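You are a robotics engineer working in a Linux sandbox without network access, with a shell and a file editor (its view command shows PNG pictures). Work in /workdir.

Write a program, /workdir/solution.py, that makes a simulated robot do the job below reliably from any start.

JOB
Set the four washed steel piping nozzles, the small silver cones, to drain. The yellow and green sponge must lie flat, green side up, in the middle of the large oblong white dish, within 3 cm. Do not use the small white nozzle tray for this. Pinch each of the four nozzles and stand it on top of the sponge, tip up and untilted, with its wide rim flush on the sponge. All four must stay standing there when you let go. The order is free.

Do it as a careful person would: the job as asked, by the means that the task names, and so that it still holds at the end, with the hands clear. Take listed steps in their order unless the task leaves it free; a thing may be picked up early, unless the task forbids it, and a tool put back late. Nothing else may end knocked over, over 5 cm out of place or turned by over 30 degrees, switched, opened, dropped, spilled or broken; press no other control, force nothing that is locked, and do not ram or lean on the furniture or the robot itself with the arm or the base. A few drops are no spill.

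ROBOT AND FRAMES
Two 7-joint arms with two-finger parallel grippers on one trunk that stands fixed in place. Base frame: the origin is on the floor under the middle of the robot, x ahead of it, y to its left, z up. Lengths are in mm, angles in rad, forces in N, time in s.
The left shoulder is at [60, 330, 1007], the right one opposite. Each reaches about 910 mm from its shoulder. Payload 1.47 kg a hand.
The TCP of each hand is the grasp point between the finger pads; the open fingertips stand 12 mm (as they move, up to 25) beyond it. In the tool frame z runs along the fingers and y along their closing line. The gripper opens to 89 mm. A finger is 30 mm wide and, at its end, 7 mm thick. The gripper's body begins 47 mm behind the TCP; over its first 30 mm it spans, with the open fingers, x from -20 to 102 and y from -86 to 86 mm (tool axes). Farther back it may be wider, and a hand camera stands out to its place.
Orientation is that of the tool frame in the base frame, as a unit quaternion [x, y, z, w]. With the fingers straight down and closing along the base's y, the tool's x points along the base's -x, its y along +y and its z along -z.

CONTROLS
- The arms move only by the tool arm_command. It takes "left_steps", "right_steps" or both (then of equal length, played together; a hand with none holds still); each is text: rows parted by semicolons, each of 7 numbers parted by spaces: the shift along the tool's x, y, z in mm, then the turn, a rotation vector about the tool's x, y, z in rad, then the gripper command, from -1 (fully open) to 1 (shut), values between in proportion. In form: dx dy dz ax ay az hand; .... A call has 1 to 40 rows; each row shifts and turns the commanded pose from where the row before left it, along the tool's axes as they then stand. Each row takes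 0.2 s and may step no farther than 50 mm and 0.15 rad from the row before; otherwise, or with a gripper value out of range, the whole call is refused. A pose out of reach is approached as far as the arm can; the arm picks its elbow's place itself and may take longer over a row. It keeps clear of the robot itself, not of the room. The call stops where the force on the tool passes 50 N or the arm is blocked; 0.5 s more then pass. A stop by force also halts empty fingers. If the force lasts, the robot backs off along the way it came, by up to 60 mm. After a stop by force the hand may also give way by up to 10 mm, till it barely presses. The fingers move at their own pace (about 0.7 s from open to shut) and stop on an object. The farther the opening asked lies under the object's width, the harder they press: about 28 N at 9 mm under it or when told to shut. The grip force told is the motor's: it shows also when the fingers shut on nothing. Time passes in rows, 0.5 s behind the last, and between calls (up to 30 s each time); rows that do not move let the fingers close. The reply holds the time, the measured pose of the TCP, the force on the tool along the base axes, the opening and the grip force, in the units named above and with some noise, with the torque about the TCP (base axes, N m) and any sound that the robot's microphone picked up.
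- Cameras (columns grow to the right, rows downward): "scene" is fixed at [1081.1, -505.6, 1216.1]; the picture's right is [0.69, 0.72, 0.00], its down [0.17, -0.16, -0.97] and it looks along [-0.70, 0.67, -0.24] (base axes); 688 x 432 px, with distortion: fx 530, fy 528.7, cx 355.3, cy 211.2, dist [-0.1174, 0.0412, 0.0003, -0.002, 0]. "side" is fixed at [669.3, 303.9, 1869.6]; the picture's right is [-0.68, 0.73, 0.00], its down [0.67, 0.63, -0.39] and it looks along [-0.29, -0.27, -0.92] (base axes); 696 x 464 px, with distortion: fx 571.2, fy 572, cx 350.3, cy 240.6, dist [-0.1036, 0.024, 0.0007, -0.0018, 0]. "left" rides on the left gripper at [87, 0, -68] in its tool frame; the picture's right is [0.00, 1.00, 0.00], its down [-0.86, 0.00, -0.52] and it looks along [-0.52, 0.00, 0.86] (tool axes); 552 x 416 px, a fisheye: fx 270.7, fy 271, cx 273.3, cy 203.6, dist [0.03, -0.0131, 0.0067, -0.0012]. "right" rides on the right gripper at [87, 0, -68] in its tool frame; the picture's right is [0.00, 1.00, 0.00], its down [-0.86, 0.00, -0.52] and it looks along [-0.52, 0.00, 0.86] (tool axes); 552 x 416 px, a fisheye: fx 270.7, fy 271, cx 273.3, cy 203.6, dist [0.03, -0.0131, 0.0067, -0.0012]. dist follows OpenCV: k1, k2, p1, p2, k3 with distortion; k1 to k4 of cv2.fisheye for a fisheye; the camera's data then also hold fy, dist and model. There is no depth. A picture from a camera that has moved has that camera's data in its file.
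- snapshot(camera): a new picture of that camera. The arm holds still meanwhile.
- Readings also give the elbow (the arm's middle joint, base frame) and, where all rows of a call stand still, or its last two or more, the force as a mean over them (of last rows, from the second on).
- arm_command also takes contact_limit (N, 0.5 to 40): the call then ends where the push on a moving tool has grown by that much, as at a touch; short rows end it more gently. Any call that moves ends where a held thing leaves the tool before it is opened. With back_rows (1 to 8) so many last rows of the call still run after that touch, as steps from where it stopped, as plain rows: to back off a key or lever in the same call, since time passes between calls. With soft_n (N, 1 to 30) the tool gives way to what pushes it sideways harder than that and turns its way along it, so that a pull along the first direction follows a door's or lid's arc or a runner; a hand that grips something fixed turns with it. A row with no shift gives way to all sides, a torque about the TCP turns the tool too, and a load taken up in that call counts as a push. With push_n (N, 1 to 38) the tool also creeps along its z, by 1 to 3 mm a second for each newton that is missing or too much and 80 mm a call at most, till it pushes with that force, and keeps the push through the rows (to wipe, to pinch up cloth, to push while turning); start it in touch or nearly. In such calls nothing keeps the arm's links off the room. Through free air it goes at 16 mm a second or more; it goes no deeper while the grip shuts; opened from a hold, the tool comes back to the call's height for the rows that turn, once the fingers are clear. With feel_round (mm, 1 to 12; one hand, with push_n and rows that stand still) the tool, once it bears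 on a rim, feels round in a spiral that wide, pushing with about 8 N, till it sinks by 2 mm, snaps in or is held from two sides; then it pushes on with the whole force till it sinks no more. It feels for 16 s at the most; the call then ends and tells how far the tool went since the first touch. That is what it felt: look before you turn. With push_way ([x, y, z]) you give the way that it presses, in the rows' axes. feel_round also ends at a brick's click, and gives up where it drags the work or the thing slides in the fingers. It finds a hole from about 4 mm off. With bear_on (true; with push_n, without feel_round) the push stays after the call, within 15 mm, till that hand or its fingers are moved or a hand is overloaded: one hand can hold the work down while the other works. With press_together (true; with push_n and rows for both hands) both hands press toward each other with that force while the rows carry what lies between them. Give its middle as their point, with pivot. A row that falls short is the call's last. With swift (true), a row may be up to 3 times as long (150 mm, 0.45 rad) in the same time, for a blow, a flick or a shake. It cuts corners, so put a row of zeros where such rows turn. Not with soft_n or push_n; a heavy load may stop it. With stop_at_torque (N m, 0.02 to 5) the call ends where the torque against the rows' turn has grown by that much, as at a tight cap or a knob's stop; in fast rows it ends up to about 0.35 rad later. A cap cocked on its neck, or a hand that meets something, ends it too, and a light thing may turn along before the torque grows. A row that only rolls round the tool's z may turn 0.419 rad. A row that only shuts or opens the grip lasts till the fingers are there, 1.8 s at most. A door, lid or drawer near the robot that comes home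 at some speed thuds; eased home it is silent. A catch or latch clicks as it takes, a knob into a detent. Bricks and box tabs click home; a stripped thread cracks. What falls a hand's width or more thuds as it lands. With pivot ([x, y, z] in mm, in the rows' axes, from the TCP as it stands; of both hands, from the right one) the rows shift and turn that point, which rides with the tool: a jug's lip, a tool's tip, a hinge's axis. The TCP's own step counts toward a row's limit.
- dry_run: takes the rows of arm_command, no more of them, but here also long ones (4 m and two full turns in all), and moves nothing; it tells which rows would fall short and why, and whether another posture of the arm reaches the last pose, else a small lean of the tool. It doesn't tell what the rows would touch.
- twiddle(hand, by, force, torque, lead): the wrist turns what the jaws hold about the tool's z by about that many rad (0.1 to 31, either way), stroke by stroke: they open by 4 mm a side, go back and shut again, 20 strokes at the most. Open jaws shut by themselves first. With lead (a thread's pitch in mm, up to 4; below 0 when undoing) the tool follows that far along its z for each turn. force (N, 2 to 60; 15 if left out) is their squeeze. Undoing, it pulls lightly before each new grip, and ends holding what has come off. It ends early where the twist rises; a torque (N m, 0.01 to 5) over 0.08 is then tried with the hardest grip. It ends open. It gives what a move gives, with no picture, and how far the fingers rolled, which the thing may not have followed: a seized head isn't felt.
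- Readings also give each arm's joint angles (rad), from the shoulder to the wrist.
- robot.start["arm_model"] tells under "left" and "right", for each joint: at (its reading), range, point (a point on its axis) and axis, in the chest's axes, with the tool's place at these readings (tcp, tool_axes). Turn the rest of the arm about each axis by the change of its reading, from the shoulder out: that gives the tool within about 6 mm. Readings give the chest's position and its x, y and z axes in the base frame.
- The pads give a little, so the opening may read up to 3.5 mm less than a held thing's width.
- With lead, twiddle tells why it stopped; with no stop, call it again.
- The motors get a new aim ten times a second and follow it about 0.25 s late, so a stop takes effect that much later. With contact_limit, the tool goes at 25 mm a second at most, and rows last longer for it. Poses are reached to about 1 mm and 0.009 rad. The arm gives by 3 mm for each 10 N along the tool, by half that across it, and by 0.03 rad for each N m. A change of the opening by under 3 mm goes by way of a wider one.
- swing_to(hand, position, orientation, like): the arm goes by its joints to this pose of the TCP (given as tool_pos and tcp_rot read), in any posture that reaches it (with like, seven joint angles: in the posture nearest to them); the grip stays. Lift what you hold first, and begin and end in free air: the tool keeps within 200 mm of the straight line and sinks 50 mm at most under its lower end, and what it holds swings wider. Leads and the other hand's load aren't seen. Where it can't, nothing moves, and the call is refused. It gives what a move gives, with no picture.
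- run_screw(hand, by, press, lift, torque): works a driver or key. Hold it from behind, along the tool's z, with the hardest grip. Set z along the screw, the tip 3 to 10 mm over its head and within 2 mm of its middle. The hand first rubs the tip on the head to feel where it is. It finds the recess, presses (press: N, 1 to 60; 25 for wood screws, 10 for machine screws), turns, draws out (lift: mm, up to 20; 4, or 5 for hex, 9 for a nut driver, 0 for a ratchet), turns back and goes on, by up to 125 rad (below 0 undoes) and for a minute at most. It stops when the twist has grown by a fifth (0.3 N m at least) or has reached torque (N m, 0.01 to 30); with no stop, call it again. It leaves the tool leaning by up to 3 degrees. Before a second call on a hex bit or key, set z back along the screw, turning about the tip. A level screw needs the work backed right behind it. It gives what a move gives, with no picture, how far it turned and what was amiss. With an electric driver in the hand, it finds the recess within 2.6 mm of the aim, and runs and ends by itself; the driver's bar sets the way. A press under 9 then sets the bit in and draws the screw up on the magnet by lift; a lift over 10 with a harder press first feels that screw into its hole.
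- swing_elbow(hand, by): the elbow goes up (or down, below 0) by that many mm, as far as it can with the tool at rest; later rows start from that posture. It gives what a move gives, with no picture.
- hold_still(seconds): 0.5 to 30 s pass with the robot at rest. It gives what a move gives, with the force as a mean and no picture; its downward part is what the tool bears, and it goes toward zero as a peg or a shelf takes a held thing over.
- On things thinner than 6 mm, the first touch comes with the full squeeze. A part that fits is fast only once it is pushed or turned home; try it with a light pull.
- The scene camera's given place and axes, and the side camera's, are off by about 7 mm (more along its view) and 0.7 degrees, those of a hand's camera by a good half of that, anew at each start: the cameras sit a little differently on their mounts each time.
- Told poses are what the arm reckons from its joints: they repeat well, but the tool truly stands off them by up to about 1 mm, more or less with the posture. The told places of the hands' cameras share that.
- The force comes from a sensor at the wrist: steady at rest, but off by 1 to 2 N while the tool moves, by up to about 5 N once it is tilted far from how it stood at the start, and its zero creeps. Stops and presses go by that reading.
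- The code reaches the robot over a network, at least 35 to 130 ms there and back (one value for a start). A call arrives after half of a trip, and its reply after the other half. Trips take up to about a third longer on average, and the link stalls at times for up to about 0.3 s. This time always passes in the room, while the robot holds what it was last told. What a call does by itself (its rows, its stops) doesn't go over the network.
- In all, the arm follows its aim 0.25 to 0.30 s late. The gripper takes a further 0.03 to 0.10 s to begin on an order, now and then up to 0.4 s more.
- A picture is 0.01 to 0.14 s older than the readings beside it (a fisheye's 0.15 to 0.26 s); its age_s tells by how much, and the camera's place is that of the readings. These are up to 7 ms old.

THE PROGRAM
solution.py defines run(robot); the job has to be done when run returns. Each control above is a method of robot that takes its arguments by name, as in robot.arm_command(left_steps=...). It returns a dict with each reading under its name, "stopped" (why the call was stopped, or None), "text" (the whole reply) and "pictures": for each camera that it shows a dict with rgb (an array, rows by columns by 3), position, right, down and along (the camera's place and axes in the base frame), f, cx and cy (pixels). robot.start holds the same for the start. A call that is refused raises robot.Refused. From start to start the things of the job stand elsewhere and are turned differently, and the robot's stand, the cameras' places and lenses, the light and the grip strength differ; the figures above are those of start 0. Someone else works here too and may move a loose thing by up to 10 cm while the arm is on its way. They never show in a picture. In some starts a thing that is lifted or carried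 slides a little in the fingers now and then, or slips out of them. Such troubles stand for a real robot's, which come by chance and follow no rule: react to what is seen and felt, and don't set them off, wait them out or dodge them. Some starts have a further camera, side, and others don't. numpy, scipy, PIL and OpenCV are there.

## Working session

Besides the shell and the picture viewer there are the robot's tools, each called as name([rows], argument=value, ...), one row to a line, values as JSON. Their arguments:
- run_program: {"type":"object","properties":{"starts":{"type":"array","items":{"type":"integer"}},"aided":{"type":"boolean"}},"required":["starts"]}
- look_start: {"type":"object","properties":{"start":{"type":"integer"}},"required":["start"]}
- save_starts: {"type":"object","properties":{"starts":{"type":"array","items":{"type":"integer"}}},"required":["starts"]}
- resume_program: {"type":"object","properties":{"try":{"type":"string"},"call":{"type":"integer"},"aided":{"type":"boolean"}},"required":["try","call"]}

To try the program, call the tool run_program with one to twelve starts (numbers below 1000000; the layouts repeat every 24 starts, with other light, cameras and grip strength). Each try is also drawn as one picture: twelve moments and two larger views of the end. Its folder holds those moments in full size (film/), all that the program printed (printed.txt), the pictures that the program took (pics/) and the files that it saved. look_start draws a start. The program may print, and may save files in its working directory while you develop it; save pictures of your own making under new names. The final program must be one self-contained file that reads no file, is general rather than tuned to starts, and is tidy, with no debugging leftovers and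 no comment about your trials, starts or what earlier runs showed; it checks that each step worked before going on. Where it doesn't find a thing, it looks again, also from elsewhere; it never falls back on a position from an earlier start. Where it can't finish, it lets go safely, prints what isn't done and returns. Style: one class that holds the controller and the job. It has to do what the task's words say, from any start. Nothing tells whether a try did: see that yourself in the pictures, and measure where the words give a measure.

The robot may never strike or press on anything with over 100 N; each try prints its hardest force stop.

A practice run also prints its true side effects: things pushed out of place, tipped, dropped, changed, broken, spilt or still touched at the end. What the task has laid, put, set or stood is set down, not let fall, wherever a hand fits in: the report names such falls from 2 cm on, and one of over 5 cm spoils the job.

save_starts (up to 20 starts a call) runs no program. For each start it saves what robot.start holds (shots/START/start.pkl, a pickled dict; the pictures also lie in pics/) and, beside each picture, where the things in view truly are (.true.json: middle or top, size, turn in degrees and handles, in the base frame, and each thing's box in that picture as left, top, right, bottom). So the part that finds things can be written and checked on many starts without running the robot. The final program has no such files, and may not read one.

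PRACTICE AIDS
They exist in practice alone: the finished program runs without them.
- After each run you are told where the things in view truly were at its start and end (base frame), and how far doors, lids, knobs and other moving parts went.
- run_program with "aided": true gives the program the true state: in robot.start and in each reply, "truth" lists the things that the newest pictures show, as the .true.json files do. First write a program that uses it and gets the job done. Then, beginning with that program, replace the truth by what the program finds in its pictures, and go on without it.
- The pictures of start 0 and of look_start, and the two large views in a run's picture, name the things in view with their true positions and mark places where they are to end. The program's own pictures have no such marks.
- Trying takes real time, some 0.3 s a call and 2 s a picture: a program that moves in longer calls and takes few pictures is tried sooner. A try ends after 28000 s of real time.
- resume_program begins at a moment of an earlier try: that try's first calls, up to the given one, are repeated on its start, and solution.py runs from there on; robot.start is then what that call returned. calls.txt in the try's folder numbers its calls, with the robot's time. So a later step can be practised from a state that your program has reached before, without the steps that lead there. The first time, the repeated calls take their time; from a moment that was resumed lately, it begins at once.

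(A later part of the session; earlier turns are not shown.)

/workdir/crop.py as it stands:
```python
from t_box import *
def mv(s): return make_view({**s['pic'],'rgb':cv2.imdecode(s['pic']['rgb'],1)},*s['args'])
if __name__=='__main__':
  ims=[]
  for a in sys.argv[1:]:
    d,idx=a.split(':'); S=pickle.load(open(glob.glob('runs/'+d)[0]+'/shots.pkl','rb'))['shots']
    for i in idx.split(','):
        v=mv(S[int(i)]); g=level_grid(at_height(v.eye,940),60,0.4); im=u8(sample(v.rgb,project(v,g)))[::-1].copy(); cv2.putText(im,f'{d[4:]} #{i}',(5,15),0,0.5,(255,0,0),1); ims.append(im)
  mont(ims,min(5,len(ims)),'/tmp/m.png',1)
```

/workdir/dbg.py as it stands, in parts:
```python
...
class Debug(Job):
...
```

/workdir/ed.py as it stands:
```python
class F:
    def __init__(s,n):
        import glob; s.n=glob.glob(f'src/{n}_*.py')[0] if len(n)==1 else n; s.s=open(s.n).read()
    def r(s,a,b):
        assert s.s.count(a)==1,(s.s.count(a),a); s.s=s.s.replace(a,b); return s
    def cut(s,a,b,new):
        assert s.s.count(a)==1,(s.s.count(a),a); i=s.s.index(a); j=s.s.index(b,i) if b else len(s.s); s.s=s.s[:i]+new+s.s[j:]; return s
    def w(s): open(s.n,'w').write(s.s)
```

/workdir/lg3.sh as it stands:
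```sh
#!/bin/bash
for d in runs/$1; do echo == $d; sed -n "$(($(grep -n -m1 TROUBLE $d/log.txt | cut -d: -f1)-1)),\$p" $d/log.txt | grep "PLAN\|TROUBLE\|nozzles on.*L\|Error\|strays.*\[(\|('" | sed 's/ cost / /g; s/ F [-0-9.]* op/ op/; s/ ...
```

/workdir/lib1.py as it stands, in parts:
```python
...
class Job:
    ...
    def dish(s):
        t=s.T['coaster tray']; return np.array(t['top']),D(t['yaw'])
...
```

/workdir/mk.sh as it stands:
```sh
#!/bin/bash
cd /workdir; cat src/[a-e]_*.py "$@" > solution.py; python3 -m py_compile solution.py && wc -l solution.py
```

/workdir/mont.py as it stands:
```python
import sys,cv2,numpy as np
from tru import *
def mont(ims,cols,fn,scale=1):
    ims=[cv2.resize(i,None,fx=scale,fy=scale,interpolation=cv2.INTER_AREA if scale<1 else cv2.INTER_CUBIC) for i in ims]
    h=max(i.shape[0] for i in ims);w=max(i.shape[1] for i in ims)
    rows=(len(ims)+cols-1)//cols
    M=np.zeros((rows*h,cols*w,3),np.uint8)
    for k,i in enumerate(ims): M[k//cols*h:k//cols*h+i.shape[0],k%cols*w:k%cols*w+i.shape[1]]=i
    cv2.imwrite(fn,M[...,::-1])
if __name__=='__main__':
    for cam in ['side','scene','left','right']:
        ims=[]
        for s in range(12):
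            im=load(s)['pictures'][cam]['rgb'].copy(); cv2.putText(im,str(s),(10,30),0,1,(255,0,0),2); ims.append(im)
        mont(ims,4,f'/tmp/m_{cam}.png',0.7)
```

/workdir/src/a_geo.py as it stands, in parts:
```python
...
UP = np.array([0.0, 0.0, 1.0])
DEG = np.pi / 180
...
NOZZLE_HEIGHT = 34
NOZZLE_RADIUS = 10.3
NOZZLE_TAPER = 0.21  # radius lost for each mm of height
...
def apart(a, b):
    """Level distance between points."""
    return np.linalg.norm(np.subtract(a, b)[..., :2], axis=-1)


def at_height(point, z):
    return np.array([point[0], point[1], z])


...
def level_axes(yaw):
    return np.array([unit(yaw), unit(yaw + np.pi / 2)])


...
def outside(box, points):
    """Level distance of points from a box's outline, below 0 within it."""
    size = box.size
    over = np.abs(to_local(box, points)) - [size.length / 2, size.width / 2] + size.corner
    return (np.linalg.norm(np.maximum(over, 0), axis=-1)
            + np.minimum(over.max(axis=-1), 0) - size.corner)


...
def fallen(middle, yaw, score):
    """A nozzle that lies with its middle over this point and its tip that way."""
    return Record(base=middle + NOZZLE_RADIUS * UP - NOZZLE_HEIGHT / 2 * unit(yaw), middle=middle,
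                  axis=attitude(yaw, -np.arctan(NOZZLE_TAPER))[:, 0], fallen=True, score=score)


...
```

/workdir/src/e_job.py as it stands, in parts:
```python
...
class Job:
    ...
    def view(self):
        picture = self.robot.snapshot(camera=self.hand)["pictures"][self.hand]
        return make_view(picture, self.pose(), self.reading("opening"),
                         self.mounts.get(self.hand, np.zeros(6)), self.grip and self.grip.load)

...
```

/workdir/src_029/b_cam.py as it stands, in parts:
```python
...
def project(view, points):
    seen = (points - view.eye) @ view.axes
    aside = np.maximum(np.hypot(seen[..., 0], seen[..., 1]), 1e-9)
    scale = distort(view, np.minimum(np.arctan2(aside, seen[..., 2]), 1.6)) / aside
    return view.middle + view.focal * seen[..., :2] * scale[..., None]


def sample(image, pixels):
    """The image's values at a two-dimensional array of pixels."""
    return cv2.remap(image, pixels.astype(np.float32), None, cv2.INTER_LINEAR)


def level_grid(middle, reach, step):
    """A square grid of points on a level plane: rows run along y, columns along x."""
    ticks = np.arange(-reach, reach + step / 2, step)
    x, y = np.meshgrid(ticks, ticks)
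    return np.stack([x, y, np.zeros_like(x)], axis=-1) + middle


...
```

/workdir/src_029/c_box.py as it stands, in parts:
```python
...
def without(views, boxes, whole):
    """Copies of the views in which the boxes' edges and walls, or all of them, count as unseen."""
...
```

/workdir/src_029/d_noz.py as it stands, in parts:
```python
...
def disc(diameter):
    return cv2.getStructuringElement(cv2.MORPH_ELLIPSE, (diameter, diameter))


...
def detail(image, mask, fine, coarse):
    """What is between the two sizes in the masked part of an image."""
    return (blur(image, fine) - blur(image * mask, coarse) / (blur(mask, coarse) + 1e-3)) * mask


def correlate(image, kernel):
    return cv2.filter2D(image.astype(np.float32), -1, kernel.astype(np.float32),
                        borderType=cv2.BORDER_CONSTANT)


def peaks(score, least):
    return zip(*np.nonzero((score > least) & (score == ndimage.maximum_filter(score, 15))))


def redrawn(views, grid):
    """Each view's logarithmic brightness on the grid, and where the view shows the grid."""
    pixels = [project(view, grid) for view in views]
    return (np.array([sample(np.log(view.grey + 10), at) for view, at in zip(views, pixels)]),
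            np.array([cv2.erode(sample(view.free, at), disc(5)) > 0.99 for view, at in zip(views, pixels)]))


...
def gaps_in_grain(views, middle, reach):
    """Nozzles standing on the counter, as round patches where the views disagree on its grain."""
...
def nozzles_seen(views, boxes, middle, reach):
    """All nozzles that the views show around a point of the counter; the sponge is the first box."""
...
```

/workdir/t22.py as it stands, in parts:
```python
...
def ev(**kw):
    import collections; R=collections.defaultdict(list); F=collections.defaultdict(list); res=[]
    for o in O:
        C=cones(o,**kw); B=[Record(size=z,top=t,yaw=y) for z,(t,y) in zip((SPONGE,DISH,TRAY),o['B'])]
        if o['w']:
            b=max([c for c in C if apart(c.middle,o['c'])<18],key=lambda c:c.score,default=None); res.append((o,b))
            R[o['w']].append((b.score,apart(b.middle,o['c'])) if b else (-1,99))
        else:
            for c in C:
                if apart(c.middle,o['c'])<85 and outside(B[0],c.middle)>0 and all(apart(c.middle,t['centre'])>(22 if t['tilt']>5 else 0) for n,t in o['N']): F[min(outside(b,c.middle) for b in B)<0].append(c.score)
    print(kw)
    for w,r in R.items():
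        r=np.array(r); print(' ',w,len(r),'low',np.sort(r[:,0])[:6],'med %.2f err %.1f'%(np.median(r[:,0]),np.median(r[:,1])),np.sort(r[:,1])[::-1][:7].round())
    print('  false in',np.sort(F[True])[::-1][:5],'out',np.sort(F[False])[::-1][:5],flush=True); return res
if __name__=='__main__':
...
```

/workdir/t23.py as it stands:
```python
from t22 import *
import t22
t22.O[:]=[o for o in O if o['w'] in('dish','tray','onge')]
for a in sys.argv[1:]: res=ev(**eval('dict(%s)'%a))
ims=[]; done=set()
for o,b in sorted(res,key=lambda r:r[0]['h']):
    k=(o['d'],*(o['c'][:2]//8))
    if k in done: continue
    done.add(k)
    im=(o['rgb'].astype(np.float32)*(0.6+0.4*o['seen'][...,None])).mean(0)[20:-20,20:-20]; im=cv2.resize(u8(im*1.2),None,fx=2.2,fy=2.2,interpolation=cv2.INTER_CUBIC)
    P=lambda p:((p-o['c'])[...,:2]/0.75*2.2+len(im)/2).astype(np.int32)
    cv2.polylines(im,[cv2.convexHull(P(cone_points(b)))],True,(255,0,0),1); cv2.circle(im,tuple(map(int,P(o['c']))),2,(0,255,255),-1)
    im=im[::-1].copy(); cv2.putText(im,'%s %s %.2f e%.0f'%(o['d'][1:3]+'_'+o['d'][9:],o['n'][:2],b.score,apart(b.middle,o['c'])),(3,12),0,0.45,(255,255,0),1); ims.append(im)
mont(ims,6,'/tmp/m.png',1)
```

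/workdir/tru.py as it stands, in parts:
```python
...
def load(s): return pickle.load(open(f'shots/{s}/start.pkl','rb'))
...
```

View /tmp/m.png

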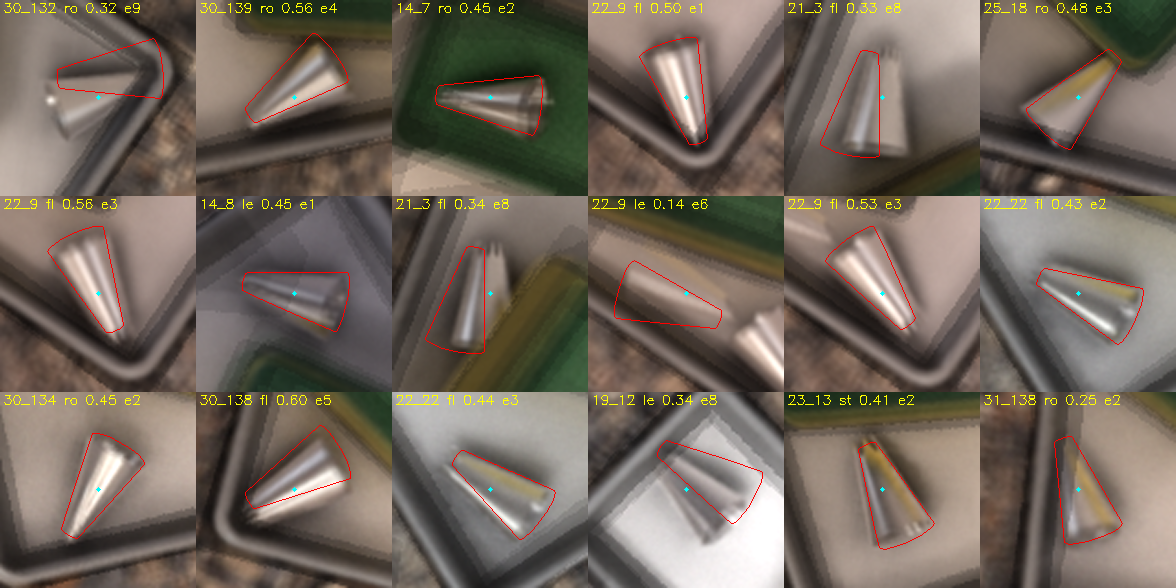

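```bash
cd /workdir && python3 - <<'E'
from ed import F
F('t22.py').r("endw=1):","endw=1,edge=0,ew=1.2,eo=0.7,bw=1,coarse=3):").r("0.7, 3)","0.7, coarse)").r("        if side:","""        sc=sc*bw
        if edge:
            streak = -np.exp(2j * (yaw - np.arctan2(across * taper, radius)*(np.abs(along)<half)))
            E=[fit(z)/z.sum() for sg in (1,-1) for z in [(np.abs(along+1)<half-3)&(np.abs(sg*across-radius-eo)<ew)]]
            sc=sc+edge*np.minimum(*E)*body.sum()
        if side:""").r("    print(kw)\n","    print(kw,end='')\n").r("    print('  false in'","    if F: print('  false in'").r("R[o['w']].append","R['gran' if o['w']=='gran' else 'in'].append").w()
E
export OMP_NUM_THREADS=1; time (python3 t23.py col=1,eps=.015 col=1,eps=.008 col=1,edge=1 col=1,edge=1,eps=.015 col=1,edge=1,eps=.015,rimw=1.5 col=1,edge=1,eps=.015,rimw=3 > /tmp/a & python3 t23.py col=1,R=12 col=1,R=12,eps=.015 col=1,R=12,eps=.015,rimw=2 col=1,R=13,eps=.015,rimw=2  col=1,edge=2,eps=.008,rimw=3 col=1,edge=1,eps=.015,rimw=2,side=1,coarse=2 > /tmp/b; wait); cat /tmp/a /tmp/b | sed "s/[{}':,]//g"
```

```text
col 1 eps 0.015  in 38 low [0.11 0.12 0.16 0.2  0.23 0.27] med 0.41 err 5.4 [9. 8. 8. 8. 8. 8. 8.]
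col 1 eps 0.008  in 38 low [0.07 0.08 0.14 0.18 0.21 0.27] med 0.44 err 5.8 [9. 8. 8. 8. 8. 8. 7.]
col 1 edge 1  in 38 low [0.22 0.24 0.4  0.41 0.46 0.49] med 0.78 err 2.9 [17.  5.  5.  5.  5.  5.  5.]
col 1 edge 1 eps 0.015  in 38 low [0.25 0.32 0.44 0.53 0.56 0.56] med 0.92 err 3.1 [15.  8.  6.  6.  5.  5.  5.]
col 1 edge 1 eps 0.015 rimw 1.5  in 38 low [0.3  0.34 0.44 0.5  0.53 0.65] med 0.97 err 3.0 [15.  6.  6.  6.  5.  5.  5.]
col 1 edge 1 eps 0.015 rimw 3  in 38 low [0.28 0.42 0.47 0.49 0.57 0.63] med 1.03 err 3.1 [7. 6. 6. 5. 5. 5. 5.]
col 1 R 12  in 38 low [0.09 0.12 0.13 0.17 0.19 0.2 ] med 0.32 err 3.8 [8. 8. 8. 8. 8. 8. 8.]
col 1 R 12 eps 0.015  in 38 low [0.06 0.1  0.14 0.15 0.18 0.2 ] med 0.37 err 4.1 [9. 8. 8. 8. 8. 8. 7.]
col 1 R 12 eps 0.015 rimw 2  in 38 low [0.11 0.12 0.18 0.19 0.19 0.21] med 0.39 err 3.1 [8. 7. 7. 7. 6. 5. 5.]
col 1 R 13 eps 0.015 rimw 2  in 38 low [0.08 0.11 0.15 0.17 0.18 0.18] med 0.39 err 3.3 [8. 8. 8. 6. 5. 5. 5.]
col 1 edge 2 eps 0.008 rimw 3  in 38 low [0.55 0.72 0.91 0.95 1.12 1.13] med 1.72 err 3.3 [15.  6.  6.  5.  5.  5.  5.]
col 1 edge 1 eps 0.015 rimw 2 side 1 coarse 2  in 38 low [0.19 0.3  0.41 0.43 0.43 0.44] med 0.72 err 2.9 [6. 6. 5. 5. 5. 4. 4.]Traceback (most recent call last):
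  File "/workdir/t23.py", line 6, in <module>
    for o,b in sorted(res,key=lambda r:r[0]['h']):
               ~~~~~~^^^^^^^^^^^^^^^^^^^^^^^^^^^^
TypeError: 'NoneType' object is not iterable
Traceback (most recent call last):
  File "/workdir/t23.py", line 6, in <module>
    for o,b in sorted(res,key=lambda r:r[0]['h']):
               ~~~~~~^^^^^^^^^^^^^^^^^^^^^^^^^^^^
TypeError: 'NoneType' object is not iterable

real	4m7.954s
user	8m3.287s
sys	0m0.229s
```

```bash
cd /workdir && sed -i 's/,flush=True); return res/,flush=True)\n    return res/' t22.py; export OMP_NUM_THREADS=1; time ( (python3 t22.py col=1,R=11,edge=1,eps=.02,rimw=2,eo=0.5;python3 t23.py col=1,R=11,edge=1,eps=.02,rimw=2,eo=0.5 >/dev/null) > /tmp/a & python3 t22.py col=1,R=11,edge=1,eps=.03,rimw=1,eo=0  > /tmp/b; wait); cat /tmp/a /tmp/b | sed "s/[{}':,]//g"
```

```text
col 1 R 11 edge 1 eps 0.02 rimw 2 eo 0.5  gran 99 low [0.03 0.08 0.09 0.13 0.17 0.17] med 0.56 err 1.7 [10. 10.  9.  9.  9.  9.  8.]
  in 38 low [0.26 0.29 0.45 0.47 0.48 0.59] med 0.91 err 3.0 [15.  6.  5.  5.  5.  5.  4.]
  false in [0.28 0.27 0.25 0.25 0.25] out [0.33 0.33 0.33 0.32 0.3 ]
col 1 R 11 edge 1 eps 0.03 rimw 1 eo 0  gran 99 low [0.06 0.13 0.13 0.16 0.18 0.19] med 0.57 err 1.7 [9. 8. 8. 8. 8. 8. 8.]
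  in 38 low [0.24 0.26 0.39 0.43 0.46 0.5 ] med 0.81 err 2.4 [15.  6.  5.  5.  5.  5.  4.]
  false in [0.47 0.23 0.23 0.23 0.22] out [0.32 0.32 0.31 0.28 0.27]
real	6m41.917s
user	12m14.265s
sys	0m6.468s
```

View /tmp/m.png

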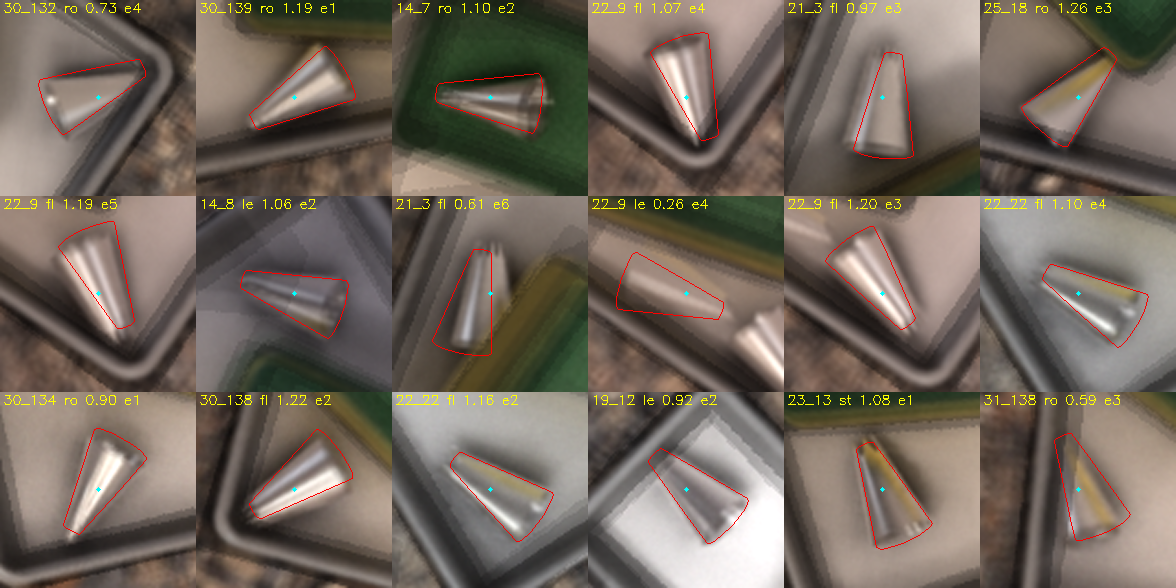

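```bash
cd /workdir && cat dv.py | head -8; python3 - <<'E'
from ed import F
d=F('d')
d.cut("def redrawn(","def gaps_in_grain(",'''def redrawn(views, grid, colour=(1 / 3, 1 / 3, 1 / 3)):
    """Each view's logarithmic brightness in a colour on the grid, and where the view shows the grid."""
    pixels = [project(view, grid) for view in views]
    return (np.array([np.log(sample(view.rgb, at) @ colour + 10) for view, at in zip(views, pixels)]),
            np.array([cv2.erode(sample(view.free, at), disc(5)) > 0.99 for view, at in zip(views, pixels)]))


def line_field(views, grid):
    """The lines that the views show on the grid: their normals with the angle doubled, and their strength."""
    doubled = 0
    for colour in ((0.5, 0.5, 0), (0, 0, 1)):
        lights, seen = redrawn(views, grid, colour)
        dy, dx = (np.array([detail(slope, mask, 0.7, 3) for slope, mask in zip(slopes, seen)])
                  for slopes in np.gradient(lights, axis=(1, 2)))
        doubled = doubled + (dx + 1j * dy) ** 2 / 2
    doubled /= (np.abs(doubled) + 0.02 ** 2) * np.maximum(seen.sum(axis=0), len(views) / 2)
    return doubled.sum(axis=0), np.abs(doubled).sum(axis=0)


def streaked_cones(views, boxes, middle, reach):
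    """Nozzles lying at the middle's height, by the streaks of light that run from their rims to their
    tips and, on the boxes' plain ground, by their outlines."""
    step, half = 0.75, NOZZLE_HEIGHT / 2
    grid = level_grid(middle, reach, step)
    lines, strength = line_field(without(views, boxes, False), grid + UP * NOZZLE_RADIUS)
    plain = np.any([outside(box, grid) < 0 for box in boxes], axis=0)
    yaws, scores = np.arange(0, 360, 6) * DEG, []
    for yaw in yaws:
        along, across = (level_grid(0 * UP, 33, step) @ level_axes(yaw).T).transpose(2, 0, 1)
        radius = NOZZLE_RADIUS + 0.7 - NOZZLE_TAPER * (along + half)
        body = (np.abs(along - 2) < half - 2) & (np.abs(across) < radius)
        edge = (np.abs(along + 1) < half - 3) & (np.abs(np.abs(across) - radius - 0.5) < 1.2)
        rim = (np.abs(along + half - 1) < 2.5) & (np.abs(across) < 8)
        ends = (np.abs(np.abs(along) - half - 9) < 6) & (np.abs(across) < 7)
        streak = -np.exp(2j * (yaw - np.arctan2(across * NOZZLE_TAPER, radius) * (body | edge)))
        zones = [zone & side for zone in (body, edge) for side in (across < 0, across > 0)] + [rim, ends]
        *fits, on_rim, beyond = (correlate(lines.real, streak.real * zone) + correlate(lines.imag, streak.imag * zone)
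                                 for zone in zones)
        flanks = [2 * fit - correlate(strength, zone) for fit, zone in zip(fits, zones[:2])]
        scores.append((sum(flanks) / 2 + np.minimum(*flanks) - 2 * on_rim - np.maximum(beyond, 0)) / body.sum()
                      + plain * (2 * np.minimum(*fits[2:]) / edge.sum() - 0.1))
    best, yaw = np.max(scores, axis=0), yaws[np.argmax(scores, axis=0)]
    return [fallen(grid[at], yaw[at], best[at]) for at in peaks(best, -0.1)]


''').r("streaked_cones(without(views, boxes, False), at_height(middle, z), reach)","streaked_cones(views, boxes, at_height(middle, z), reach)").r("cone.score > 0.235","cone.score > 0.28").w()
E
./mk.sh; cat > t24.py <<'E'
from crop import *
import importlib,collections,time
M=importlib.import_module(sys.argv[1])
D=pickle.load(open('/tmp/D.pkl','rb')); C=collections.defaultdict(list); FP=[]; t0=time.process_time()
for s in D:
    B=[Record(size=z,top=t,yaw=y) for z,(t,y) in zip((M.SPONGE,M.DISH,M.TRAY),s['B'])]
    c=at_height(s['c'],910); hi=s['c'][2]>1115
    R=M.nozzles_seen([mv(g) for g in s['G']],B,c,110 if hi else 60)
    for n,t in s['L']:
        if apart(t['centre'],c)<(95 if hi else 45):
            C['in' if min(outside(b,np.array(t['centre'])) for b in B)<0 else 'gran',hi].append((round(min([apart(r.middle,t['centre']) for r in R if r.fallen]+[99]),1),s['d'],s['i']))
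    FP+=['%s#%d %s %s%.2f'%(s['d'],s['i'],r.middle.round().astype(int),'L' if r.fallen else 'U',r.score) for r in R if all(apart(r.middle,t['centre'])>12 or (t['tilt']>30)!=r.fallen for n,t in s['N']) and (r.fallen or r.middle[2]<940)]
for k,v in C.items(): print(k,len(v),'med',np.median([x[0] for x in v]),'miss',sum(x[0]>12 for x in v),'worst',sorted([float(x[0]) for x in v if x[0]<=12])[::-1][:6])
print(len(FP),*FP[:26],sep='; '); print(time.process_time()-t0)
E
export OMP_NUM_THREADS=1; (python3 t24.py good_027 > /tmp/a & python3 t24.py solution > /tmp/b; wait); cat /tmp/a /tmp/b
```

```text
import pickle,glob,time,os,sys
for f in sorted(glob.glob('src/[a-e]_*.py')): exec(compile(open(f).read(),f,'exec'))
from mont import mont
def loadrun(d):
    S=pickle.load(open(d+'/shots.pkl','rb')); V=[]
    if isinstance(S,list):
        cal=pickle.load(open('/tmp/cal_'+os.path.basename(d)+'.pkl','rb'))
        for s in S:
1222 solution.py
Still running in the background as job /tmp/bash_jobs.1000/678ed06b8c89 (pid 8813).
```

```bash
cat /tmp/a /tmp/b
```

```text
('gran', np.False_) 62 med 1.9 miss 0 worst [4.5, 4.1, 3.8, 3.6, 3.6, 3.6]
('in', np.False_) 22 med 3.75 miss 1 worst [8.4, 8.3, 8.1, 8.0, 7.9, 7.8]
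('in', np.True_) 15 med 8.5 miss 7 worst [8.5, 8.2, 7.5, 5.2, 4.8, 2.3]
('gran', np.True_) 15 med 1.4 miss 0 worst [2.5, 2.3, 2.2, 2.1, 1.9, 1.8]
10; 021_start2#18 [ 625 -162  910] U0.64; 021_start3#71 [637 158 914] U-6.64; 025_start59#201 [ 725 -244  910] L0.31; 025_start59#209 [ 724 -246  910] L0.33; 025_start59#229 [ 728 -288  910] L0.31; 025_start59#229 [ 684 -252  910] L0.26; 030_start139#43 [560 383 910] L0.24; 030_start139#43 [563 354 910] L-0.09; 030_start139#55 [630 353 910] U0.61; 031_start132#43 [597 299 910] L0.01
744.9784880330001
('gran', np.False_) 62 med 1.8 miss 0 worst [3.3, 3.3, 3.2, 3.1, 3.1, 2.8]
('in', np.False_) 22 med 2.8 miss 0 worst [6.2, 5.2, 4.3, 4.0, 3.8, 3.7]
('in', np.True_) 15 med 3.3 miss 2 worst [5.1, 4.4, 3.9, 3.7, 3.4, 3.3]
('gran', np.True_) 15 med 1.4 miss 0 worst [2.1, 2.1, 1.9, 1.8, 1.8, 1.8]
15; 014_start7#33 [620 173 914] L0.31; 021_start2#18 [ 625 -162  910] U0.64; 021_start3#71 [637 158 914] U-6.64; 025_start59#209 [ 721 -250  910] L0.30; 025_start59#217 [ 549 -223  910] L-0.05; 025_start59#229 [ 732 -291  910] L0.28; 030_start132#43 [596 299 910] L-0.06; 030_start139#43 [582 206 914] L0.39; 030_start139#43 [571 379 910] L0.21; 030_start139#43 [564 355 910] L-0.08; 030_start139#55 [622 342 910] L0.00; 031_start132#43 [595 300 910] L-0.05; 031_start132#43 [615 286 910] L-0.07; 031_start132#47 [592 302 910] L-0.02; 031_start132#47 [612 288 910] L-0.07
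1101.810732635
```

```bash
cd /workdir && cat > x6.py <<'E'
ROUNDS=12
Debug.camera=lambda s:np.array([87.,0,-68])
HOME={557:(371,179),595:(434,-37),617:(453,15),653:(530,-71),586:(434,-37)}
Debug.sponge_home=property(lambda s:np.r_[HOME[min(HOME,key=lambda k:abs(k-s.dish.top[0]))],942.],lambda s,v:None)
E
./mk.sh dbg.py x6.py; python3 - <<'E'
import pickle,numpy as np
from scipy.spatial.transform import Rotation as R
for s in (3,12,18,19,27):
    st=pickle.load(open(f'shots/{s}/start.pkl','rb'))
    print([np.round(np.subtract(st['pictures'][h]['position'],st[h+'_tool_pos'])@R.from_quat(st[h+'_tcp_rot']).as_matrix(),1) for h in('left','right')])
E
```

```text
1274 solution.py
[array([ 87.4,  -0.6, -68.2]), array([ 86.9,  -0.4, -67.6])]
[array([ 85.6,   0.8, -68.1]), array([ 86.9,   0.7, -67.3])]
[array([ 85.8,   0.3, -68.1]), array([ 86.7,   0.9, -67.8])]
[array([ 85.5,   0. , -68.2]), array([ 85.9,   0.4, -67.6])]
[array([ 87.1,   1.1, -68.5]), array([ 87.4,   0.1, -67.6])]
```

resume_program(try="030_start132", call=210, aided=true)

```text
start 132: the program ran to its end; ended at 2395 s after 1092 calls; force stops 0; side effects: nozzle round tipped; picture: runs/032_start132/film.png
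truly, at the start (base frame, mm): sponge middle [371.0, 179.0, 926.0]; coaster tray top [557.0, 247.0, 914.0], turned 145.0 degrees; star nozzle middle [556.0, -115.0, 931.0], turned 135.0 degrees; round nozzle middle [535.0, -94.0, 931.0], turned 135.0 degrees; leaf nozzle middle [514.0, -73.0, 931.0], turned 135.0 degrees; fluted nozzle middle [493.0, -52.0, 931.0], turned 135.0 degrees; nozzle tray middle [525.0, -83.0, 920.0], turned 135.0 degrees; white dish middle [557.0, 247.0, 920.0], turned 145.0 degrees
truly, at the end (base frame, mm): sponge middle [545.0, 285.0, 930.0]; coaster tray top [565.0, 277.0, 914.0], turned 121.0 degrees; star nozzle middle [542.0, 271.0, 963.0], turned -113.0 degrees; round nozzle middle [649.0, 234.0, 920.0], turned 67.0 degrees; leaf nozzle middle [543.0, 301.0, 963.0], turned 160.0 degrees; fluted nozzle middle [564.0, 274.0, 963.0], turned 161.0 degrees
truly, parts that move: top kitchen unit drawer slides from 0 (shut) to 475 (open) mm: 0 at the start, 0 to 0 on the way, 0 at the end; second kitchen unit drawer slides from 0 (shut) to 475 (open) mm: 0 at the start, 0 to 0 on the way, 0 at the end
Looking again, as the fingers did not get down beside the thing.
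Looking again, as the fingers did not get down beside the thing.
Looking again, as the sponge is no longer where it was.
Looking again, as the fingers did not get down beside the thing.
Looking again, as nothing is between the fingers.
Looking again, as nothing is between the fingers.
Looking again, as the sponge is no longer where it was.
Looking again, as nothing is between the fingers.
Looking again, as the left hand did not arrive: stopped in row 5 (left hand): the force on the tool changed by as much as was asked; the commanded pose now lies on the row's line, as far along as the tool got.
Looking again, as nothing is between the fingers.
Not done: 1 of the nozzles do not stand on the sponge.
```

resume_program(try="030_start138", call=213, aided=true)

```text
start 138: the program ran to its end; ended at 828 s after 224 calls; force stops 0; side effects: none; picture: runs/033_start138/film.png
truly, at the start (base frame, mm): sponge middle [434.0, -37.0, 926.0]; coaster tray top [595.0, 165.0, 914.0], turned 75.0 degrees; star nozzle middle [667.0, -146.0, 931.0], turned 135.0 degrees; round nozzle middle [646.0, -125.0, 931.0], turned 135.0 degrees; leaf nozzle middle [624.0, -104.0, 931.0], turned 135.0 degrees; fluted nozzle middle [603.0, -83.0, 931.0], turned 135.0 degrees; white dish middle [595.0, 165.0, 920.0], turned 75.0 degrees; nozzle tray middle [635.0, -115.0, 920.0], turned 135.0 degrees
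truly, at the end (base frame, mm): sponge middle [596.0, 187.0, 930.0]; coaster tray top [595.0, 165.0, 914.0], turned 75.0 degrees; star nozzle middle [585.0, 159.0, 963.0], turned -121.0 degrees; round nozzle middle [582.0, 192.0, 963.0], turned -150.0 degrees; leaf nozzle middle [609.0, 217.0, 963.0], turned -139.0 degrees; fluted nozzle middle [613.0, 185.0, 963.0], turned -172.0 degrees
truly, parts that move: top kitchen unit drawer slides from 0 (shut) to 475 (open) mm: 0 at the start, 0 to 0 on the way, 0 at the end; second kitchen unit drawer slides from 0 (shut) to 475 (open) mm: 0 at the start, 0 to 0 on the way, 0 at the end; tap spout turns from 0 (shut) to 60 (open) degrees: 0 at the start, 0 to 0 on the way, 0 at the end
Looking again, as nothing is between the fingers.
The four nozzles drain on the sponge.
```

resume_program(try="030_start139", call=250, aided=true)

```text
start 139: the program ran to its end; ended at 5244 s after 2524 calls; force stops 0; side effects: nozzle fluted tipped; nozzle fluted on the floor; nozzle fluted was dropped, not set down; picture: runs/034_start139/film.png
truly, at the start (base frame, mm): sponge middle [453.0, 15.0, 926.0]; coaster tray top [617.0, 274.0, 914.0], turned -168.0 degrees; star nozzle middle [603.0, -94.0, 931.0], turned 135.0 degrees; round nozzle middle [582.0, -73.0, 931.0], turned 135.0 degrees; leaf nozzle middle [561.0, -52.0, 931.0], turned 135.0 degrees; fluted nozzle middle [540.0, -30.0, 931.0], turned 135.0 degrees; nozzle tray middle [571.0, -62.0, 920.0], turned 135.0 degrees; white dish middle [617.0, 274.0, 920.0], turned -168.0 degrees
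truly, at the end (base frame, mm): sponge middle [618.0, 274.0, 930.0]; coaster tray top [618.0, 273.0, 914.0], turned -168.0 degrees; star nozzle middle [607.0, 286.0, 963.0], turned 160.0 degrees; round nozzle middle [645.0, 294.0, 963.0], turned 106.0 degrees; leaf nozzle middle [630.0, 263.0, 963.0], turned 176.0 degrees; fluted nozzle middle [161.0, 819.0, 8.0], turned -84.0 degrees
truly, parts that move: top kitchen unit drawer slides from 0 (shut) to 475 (open) mm: 0 at the start, 0 to 0 on the way, 0 at the end; second kitchen unit drawer slides from 0 (shut) to 475 (open) mm: 0 at the start, 0 to 0 on the way, 0 at the end; third kitchen unit drawer slides from 0 (shut) to 475 (open) mm: 0 at the start, 0 to 0 on the way, 0 at the end
Looking again, as nothing is between the fingers.
Looking again, as nothing is between the fingers.
Looking again, as no further nozzle is to be seen.
Looking again, as no further nozzle is to be seen.
Looking again, as no further nozzle is to be seen.
Looking again, as no further nozzle is to be seen.
Not done: 1 of the nozzles do not stand on the sponge.
```

resume_program(try="030_start147", call=215, aided=true)

```text
start 147: the program ran to its end; ended at 2171 s after 912 calls; force stops 0; side effects: nozzle round tipped; tumbler was pushed out of place; picture: runs/035_start147/film.png
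truly, at the start (base frame, mm): sponge middle [530.0, -71.0, 926.0]; coaster tray top [653.0, 116.0, 914.0], turned 68.0 degrees; star nozzle middle [561.0, -252.0, 931.0], turned 135.0 degrees; round nozzle middle [540.0, -231.0, 931.0], turned 135.0 degrees; leaf nozzle middle [519.0, -209.0, 931.0], turned 135.0 degrees; fluted nozzle middle [498.0, -188.0, 931.0], turned 135.0 degrees; nozzle tray middle [530.0, -220.0, 920.0], turned 135.0 degrees; white dish middle [653.0, 116.0, 920.0], turned 68.0 degrees
truly, at the end (base frame, mm): sponge middle [668.0, 131.0, 930.0]; coaster tray top [653.0, 116.0, 914.0], turned 69.0 degrees; star nozzle middle [655.0, 135.0, 963.0], turned 173.0 degrees; round nozzle middle [582.0, 59.0, 920.0], turned 121.0 degrees; leaf nozzle middle [685.0, 125.0, 963.0], turned -138.0 degrees; fluted nozzle middle [682.0, 158.0, 963.0], turned -142.0 degrees
truly, parts that move: top kitchen unit drawer slides from 0 (shut) to 475 (open) mm: 0 at the start, 0 to 0 on the way, 0 at the end; second kitchen unit drawer slides from 0 (shut) to 475 (open) mm: 0 at the start, 0 to 0 on the way, 0 at the end
Looking again, as the right hand has no room or reach for a grip.
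Looking again, as the left hand has no room or reach for a grip.
Looking again, as the right hand has no room or reach for a grip.
Looking again, as the left hand has no room or reach for a grip.
Looking again, as the right hand has no room or reach for a grip.
Looking again, as the left hand has no room or reach for a grip.
Looking again, as the right hand has no room or reach for a grip.
Looking again, as the left hand has no room or reach for a grip.
Looking again, as the right hand has no room or reach for a grip.
Not done: 1 of the nozzles do not stand on the sponge.
```

```bash
cd /workdir; f() { grep "PLAN\|TROUBLE\|strays.*185.*\[(\|('\|take.*force\|roll_clear.*force" runs/$1/log.txt | sed 's/ cost / /g; s/ F [-0-9.]* op/ op/; s/J[-0-9.,]*//; s/stopped in row [0-9]* ([a-z ]*)://; s/  */ /g; s/\.[0-9],/,/g; s/(185, 50)//; s/, None//g; s/ place .*//' | cut -c1-$2; }; echo 132; f 032_start132 140 | grep -v strays | head -24;  echo 139; f 034_start139 190 | grep -v "strays\|lower" | head -30; echo 147; grep -n -B3 -m1 tumbler runs/035_start147/log.txt | cut -c1-150;  f 035_start147 130 | grep -v "TROUBLE\|star" | head -12
```

```text
132
PLAN lean 0 off [ 8. 0. 26.] pick 15.1 tw 28
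 590.7 take l 625 228 940.6 h18 l0 e5.8 op 30.8 0.0 the force 
TROUBLE the fingers did not get down beside the thing
PLAN lean 0 off [ 8. 0. 26.] pick 16.7 tw 28
 643.3 take l 626 227 940.7 h18 l-0 e6.0 op 30.4 0.1 the force 
TROUBLE the fingers did not get down beside the thing
TROUBLE the sponge is no longer where it was
PLAN lean 0 off [ 8. 0. 26.] pick 20.5 tw 34
 749.4 take l 628 227 946.1 h24 l-0 e11.3 op 26.4 0.1 the force 
TROUBLE the fingers did not get down beside the thing
PLAN lean 0 off [ 0. 0. 24.3] pick 0.1 tw -2
 805.1 roll_clear l 637 229 960.2 h-12 l-0 e10.8 op 0.0 22.0 the force 
 806.7 roll_clear l 632 248 959.8 h-12 l-0 e0.2 op 0.0 22.6 ('round no', [648, 239, 921], 104)
 808.0 roll_clear l 632 248 999.9 h-12 l-0 e0.3 op 0.0 22.8 ('round no', [648, 241, 920], 103)
PLAN lean 40 off [-2.1 15.2 36.3] pick 16.2 tw -72
 860.4 take l 645 268 941.7 h-78 l40 e3.7 op 54.8 0.3 the force 
 863.1 take l 646 268 945.4 h-78 l41 op 27.6 2.3 ('sponge', [537, 256, 930]) ('coaster ', [558, 251, 914]) ('round no', [651, 238, 920], 103
TROUBLE nothing is between the fingers
PLAN lean 6 off [ 3.3 0. 31.9] pick 1.9 tw -3
 1116.4 take l 556 -107 942.2 h-45 l6 op 19.6 27.8 ('star noz', [560, -112, 931], 1) ('nozzle t', [524, -85, 920], 0)
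 1125.2 carry l 544 235 987.1 h80 l6 e1.3 op 19.6 27.6 ('star noz', [545, 241, 977], 1)
 1126.8 lower l 544 236 977.5 h81 l6 e0.7 op 19.6 28.3 ('star noz', [545, 241, 967], 1)
 1128.2 lower l 544 236 973.2 h81 l6 e0.3 op 19.6 27.6 ('star noz', [545, 242, 963], 1)
PLAN lean 40 off [-2.1 15.2 36.3] pick 15.6 tw -78
139
PLAN lean 0 off [ 8. -15.2 25.2] pick 24.2 tw -61
 622.5 take l 586 230 938.4 h-72 l0 e0.8 op 46.8 0.2 ('sponge', [640, 298, 930]) ('leaf noz', [632, 267, 953], 107) ('fluted n', [233, 716, 409], 47)
 623.8 take l 586 230 939.5 h-72 l0 op 36.4 23.6 ('leaf noz', [630, 269, 952], 105) ('fluted n', [161, 819, 8], 99)
 628.8 carry l 533 56 969.9 h-41 l0 e1.3 op 36.4 23.7 ('round no', [540, 49, 951], 104)
 637.2 let_go l 533 56 936.4 h-41 l-0 op 46.3 0.1 ('round no', [541, 49, 916], 103)
PLAN lean 15 off [-9.9 0. 45. ] pick 0.0 tw 2
 1008.5 take l 637 299 959.1 h-0 l15 e1.1 op 80.1 0.3 ('sponge', [643, 304, 930]) ('leaf noz', [633, 266, 950], 150)
 1009.9 take l 638 299 962.4 h-0 l15 op 51.5 4.5 ('leaf noz', [636, 280, 948], 150)
 1012.0 carry l 615 274 988.7 h-3 l15 e3.0 op 49.9 0.1 ('sponge', [646, 306, 930]) ('leaf noz', [616, 258, 963], 89)
TROUBLE nothing is between the fingers
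 1013.0 recover l 615 274 988.7 h-3 l15 op 49.9 0.1 ('leaf noz', [615, 259, 962], 89)
 1014.2 rise l 615 274 1024.8 h-3 l15 e0.4 op 49.9 0.0 ('leaf noz', [612, 254, 932], 165)
 1016.0 look l 576 278 1037.2 h-6 l29 e0.1 op 88.9 0.0 ('leaf noz', [596, 220, 931], 0)
PLAN lean 15 off [-9.9 0. 45. ] pick 0.1 tw 13
 1414.6 carry l 615 274 990.0 h12 l15 e1.6 op 50.7 2.2 ('sponge', [617, 274, 955])
PLAN lean -9 off [-10.2 0. 30. ] pick 6.1 tw -90
 1944.2 carry l 563 97 976.0 h15 l3 e0.7 op 21.6 26.5 ('round no', [569, 100, 956], 91)
 1948.1 right_nozzle l 530 88 964.4 h15 l73 e0.6 op 21.6 26.3 ('round no', [550, 95, 963], 22)
 1952.5 let_go l 529 89 938.4 h15 l73 op 38.5 0.0 ('round no', [538, 89, 927], 0)
PLAN lean 6 off [-6.1 0. 45. ] pick 4.4 tw -63
 2392.7 carry l 609 194 991.4 h-55 l6 e106.0 op 0.0 19.6 the held t ('leaf noz', [598, 222, 931], 0)
TROUBLE nothing is between the fingers
PLAN lean 6 off [-0.7 0. 31.5] pick 0.0 tw -3
 2812.1 carry l 638 294 994.0 h-3 l6 e1.1 op 8.3 27.6 ('round no', [645, 294, 962], 1)
 2813.9 carry l 638 293 1010.7 h-3 l6 e1.8 op 8.3 28.0 ('round no', [644, 293, 979], 1)
 2818.2 let_go l 638 294 997.4 h-3 l6 op 27.6 0.1 ('round no', [646, 294, 963], 0)
PLAN lean 6 off [-6.1 0. 45. ] pick 7.3 tw -64
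 3260.0 carry l 631 262 1007.5 h-4 l6 e0.7 op 12.7 28.3 ('leaf noz', [629, 263, 980], 2)
PLAN lean 6 off [ 3.3 0. 31.9] pick 1.9 tw -7
 3670.6 carry l 600 289 993.8 h-19 l6 e1.2 op 17.7 27.6 ('star noz', [607, 287, 980], 1)
147
492-  1683.0 look r 790 132 1024.6 h32 l50 e0.7 F -1.4 op 88.8 0.1 J0.5,1.0,0.1 
493-   strays #317 [783. 135.] (225, 125) [([816.7, 30.1, 910.3], 'L126', 0.05)]
494-  1693.7 look r 771 34 993.0 h27 l30 e0.7 F -0.9 op 88.8 0.1 J0.5,0.9,0.1 
495:  1695.0 look r 756 2 993.0 h26 l30 e0.5 F -0.7 op 88.8 0.2 J0.4,0.7,0.0  ('tumbler', [775, -21, 956], 0)
 strays #58 [581. 60.]  [([581, 60, 914.3], 'L-144', 0.88)]
 strays #71 [581. 59.]  [([580, 59, 914.3], 'L-144', 0.65)]
 strays #84 [581. 61.]  [([581, 60, 914.3], 'L-144', 0.82)]
 strays #98 [581. 59.]  [([580, 60, 914.3], 'L-144', 0.55)]
 strays #111 [581. 60.]  [([581, 60, 914.3], 'L-144', 0.84)]
PLAN lean 0 off [ 0. 0. 24.3] pick 0.1 tw -1
 strays #124 [581. 61.]  [([581, 61, 914.3], 'L-144', 0.87)]
 strays #137 [582. 60.]  [([581, 60, 914.3], 'L-144', 0.7)]
PLAN lean 22 off [-0.5 0. 36.2] pick 0.7 tw 4
 strays #153 [582. 59.]  [([581, 59, 914.3], 'L-138', 0.69)]
 strays #166 [581. 61.]  [([581, 60, 914.3], 'L-144', 0.86)]
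 strays #180 [581. 59.]  [([580, 59, 914.3], 'L-144', 0.72)]
```

```bash
cd /workdir && grep -B6 -A1 " 622.5 take" runs/034_start139/log.txt | cut -c1-110; grep -B4 " 622.5 s" runs/034_start139/calls.txt; ls runs/034_start139/pics | wc -l; ls runs/034_start139/pics | sed -n '60,64p' | tr '\n' ' '; ls runs/034_start139/film | tr '\n' ' '; n=$(grep " 622.5 s" runs/034_start139/calls.txt | cut -d' ' -f1); ls runs/034_start139/pics | grep "^0*\($n\|$((n-1))\|$((n-2))\)_"
```

```text
   611.9 look l 536 210 992.7 h-14 l30 e0.7 F 0.8 op 88.9 0.1 J0.6,-0.3,-0.4 
   613.2 look l 572 217 992.3 h-13 l30 e0.9 F 0.7 op 88.9 0.1 J0.7,-0.2,-0.4 
   strays #53 [590. 221.] (185, 50) [([588.4, 218.9, 913.6], 'L-150', 0.77)]
PLAN lean 0 off [  8.  -15.2  25.2] pick cost 24.2 tw -61 place cost 0.6 tw -11 lean 0  0.4s
   619.1 take l 586 230 978.8 h-72 l-0 e0.2 F -0.2 op 46.8 0.1 J0.7,0.2,-0.5 
   620.1 take l 586 230 978.8 h-72 l-0 e0.1 F 0.1 op 46.8 0.0 J0.7,0.2,-0.5 
   622.5 take l 586 230 938.4 h-72 l0 e0.8 F -0.1 op 46.8 0.2 J0.6,0.3,-0.5  ('sponge', [640, 298, 930], None)
   623.8 take l 586 230 939.5 h-72 l0  F -0.4 op 36.4 23.6 J0.6,0.3,-0.5  ('leaf noz', [630, 269, 952], 105) (
362 613.2 s arm_command
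363 613.2 s snapshot
364 619.1 s arm_command
365 620.1 s arm_command
366 622.5 s arm_command
2434
1061_left.png 1063_left.json 1063_left.png 1065_left.json 1065_left.png 00_0s.png 01_84s.png 02_240s.png 03_484s.png 04_857s.png 05_1323s.png 06_1837s.png 07_2800s.png 08_3281s.png 09_3834s.png 10_4716s.png 11_5244s.png 365_left.json
365_left.png
```

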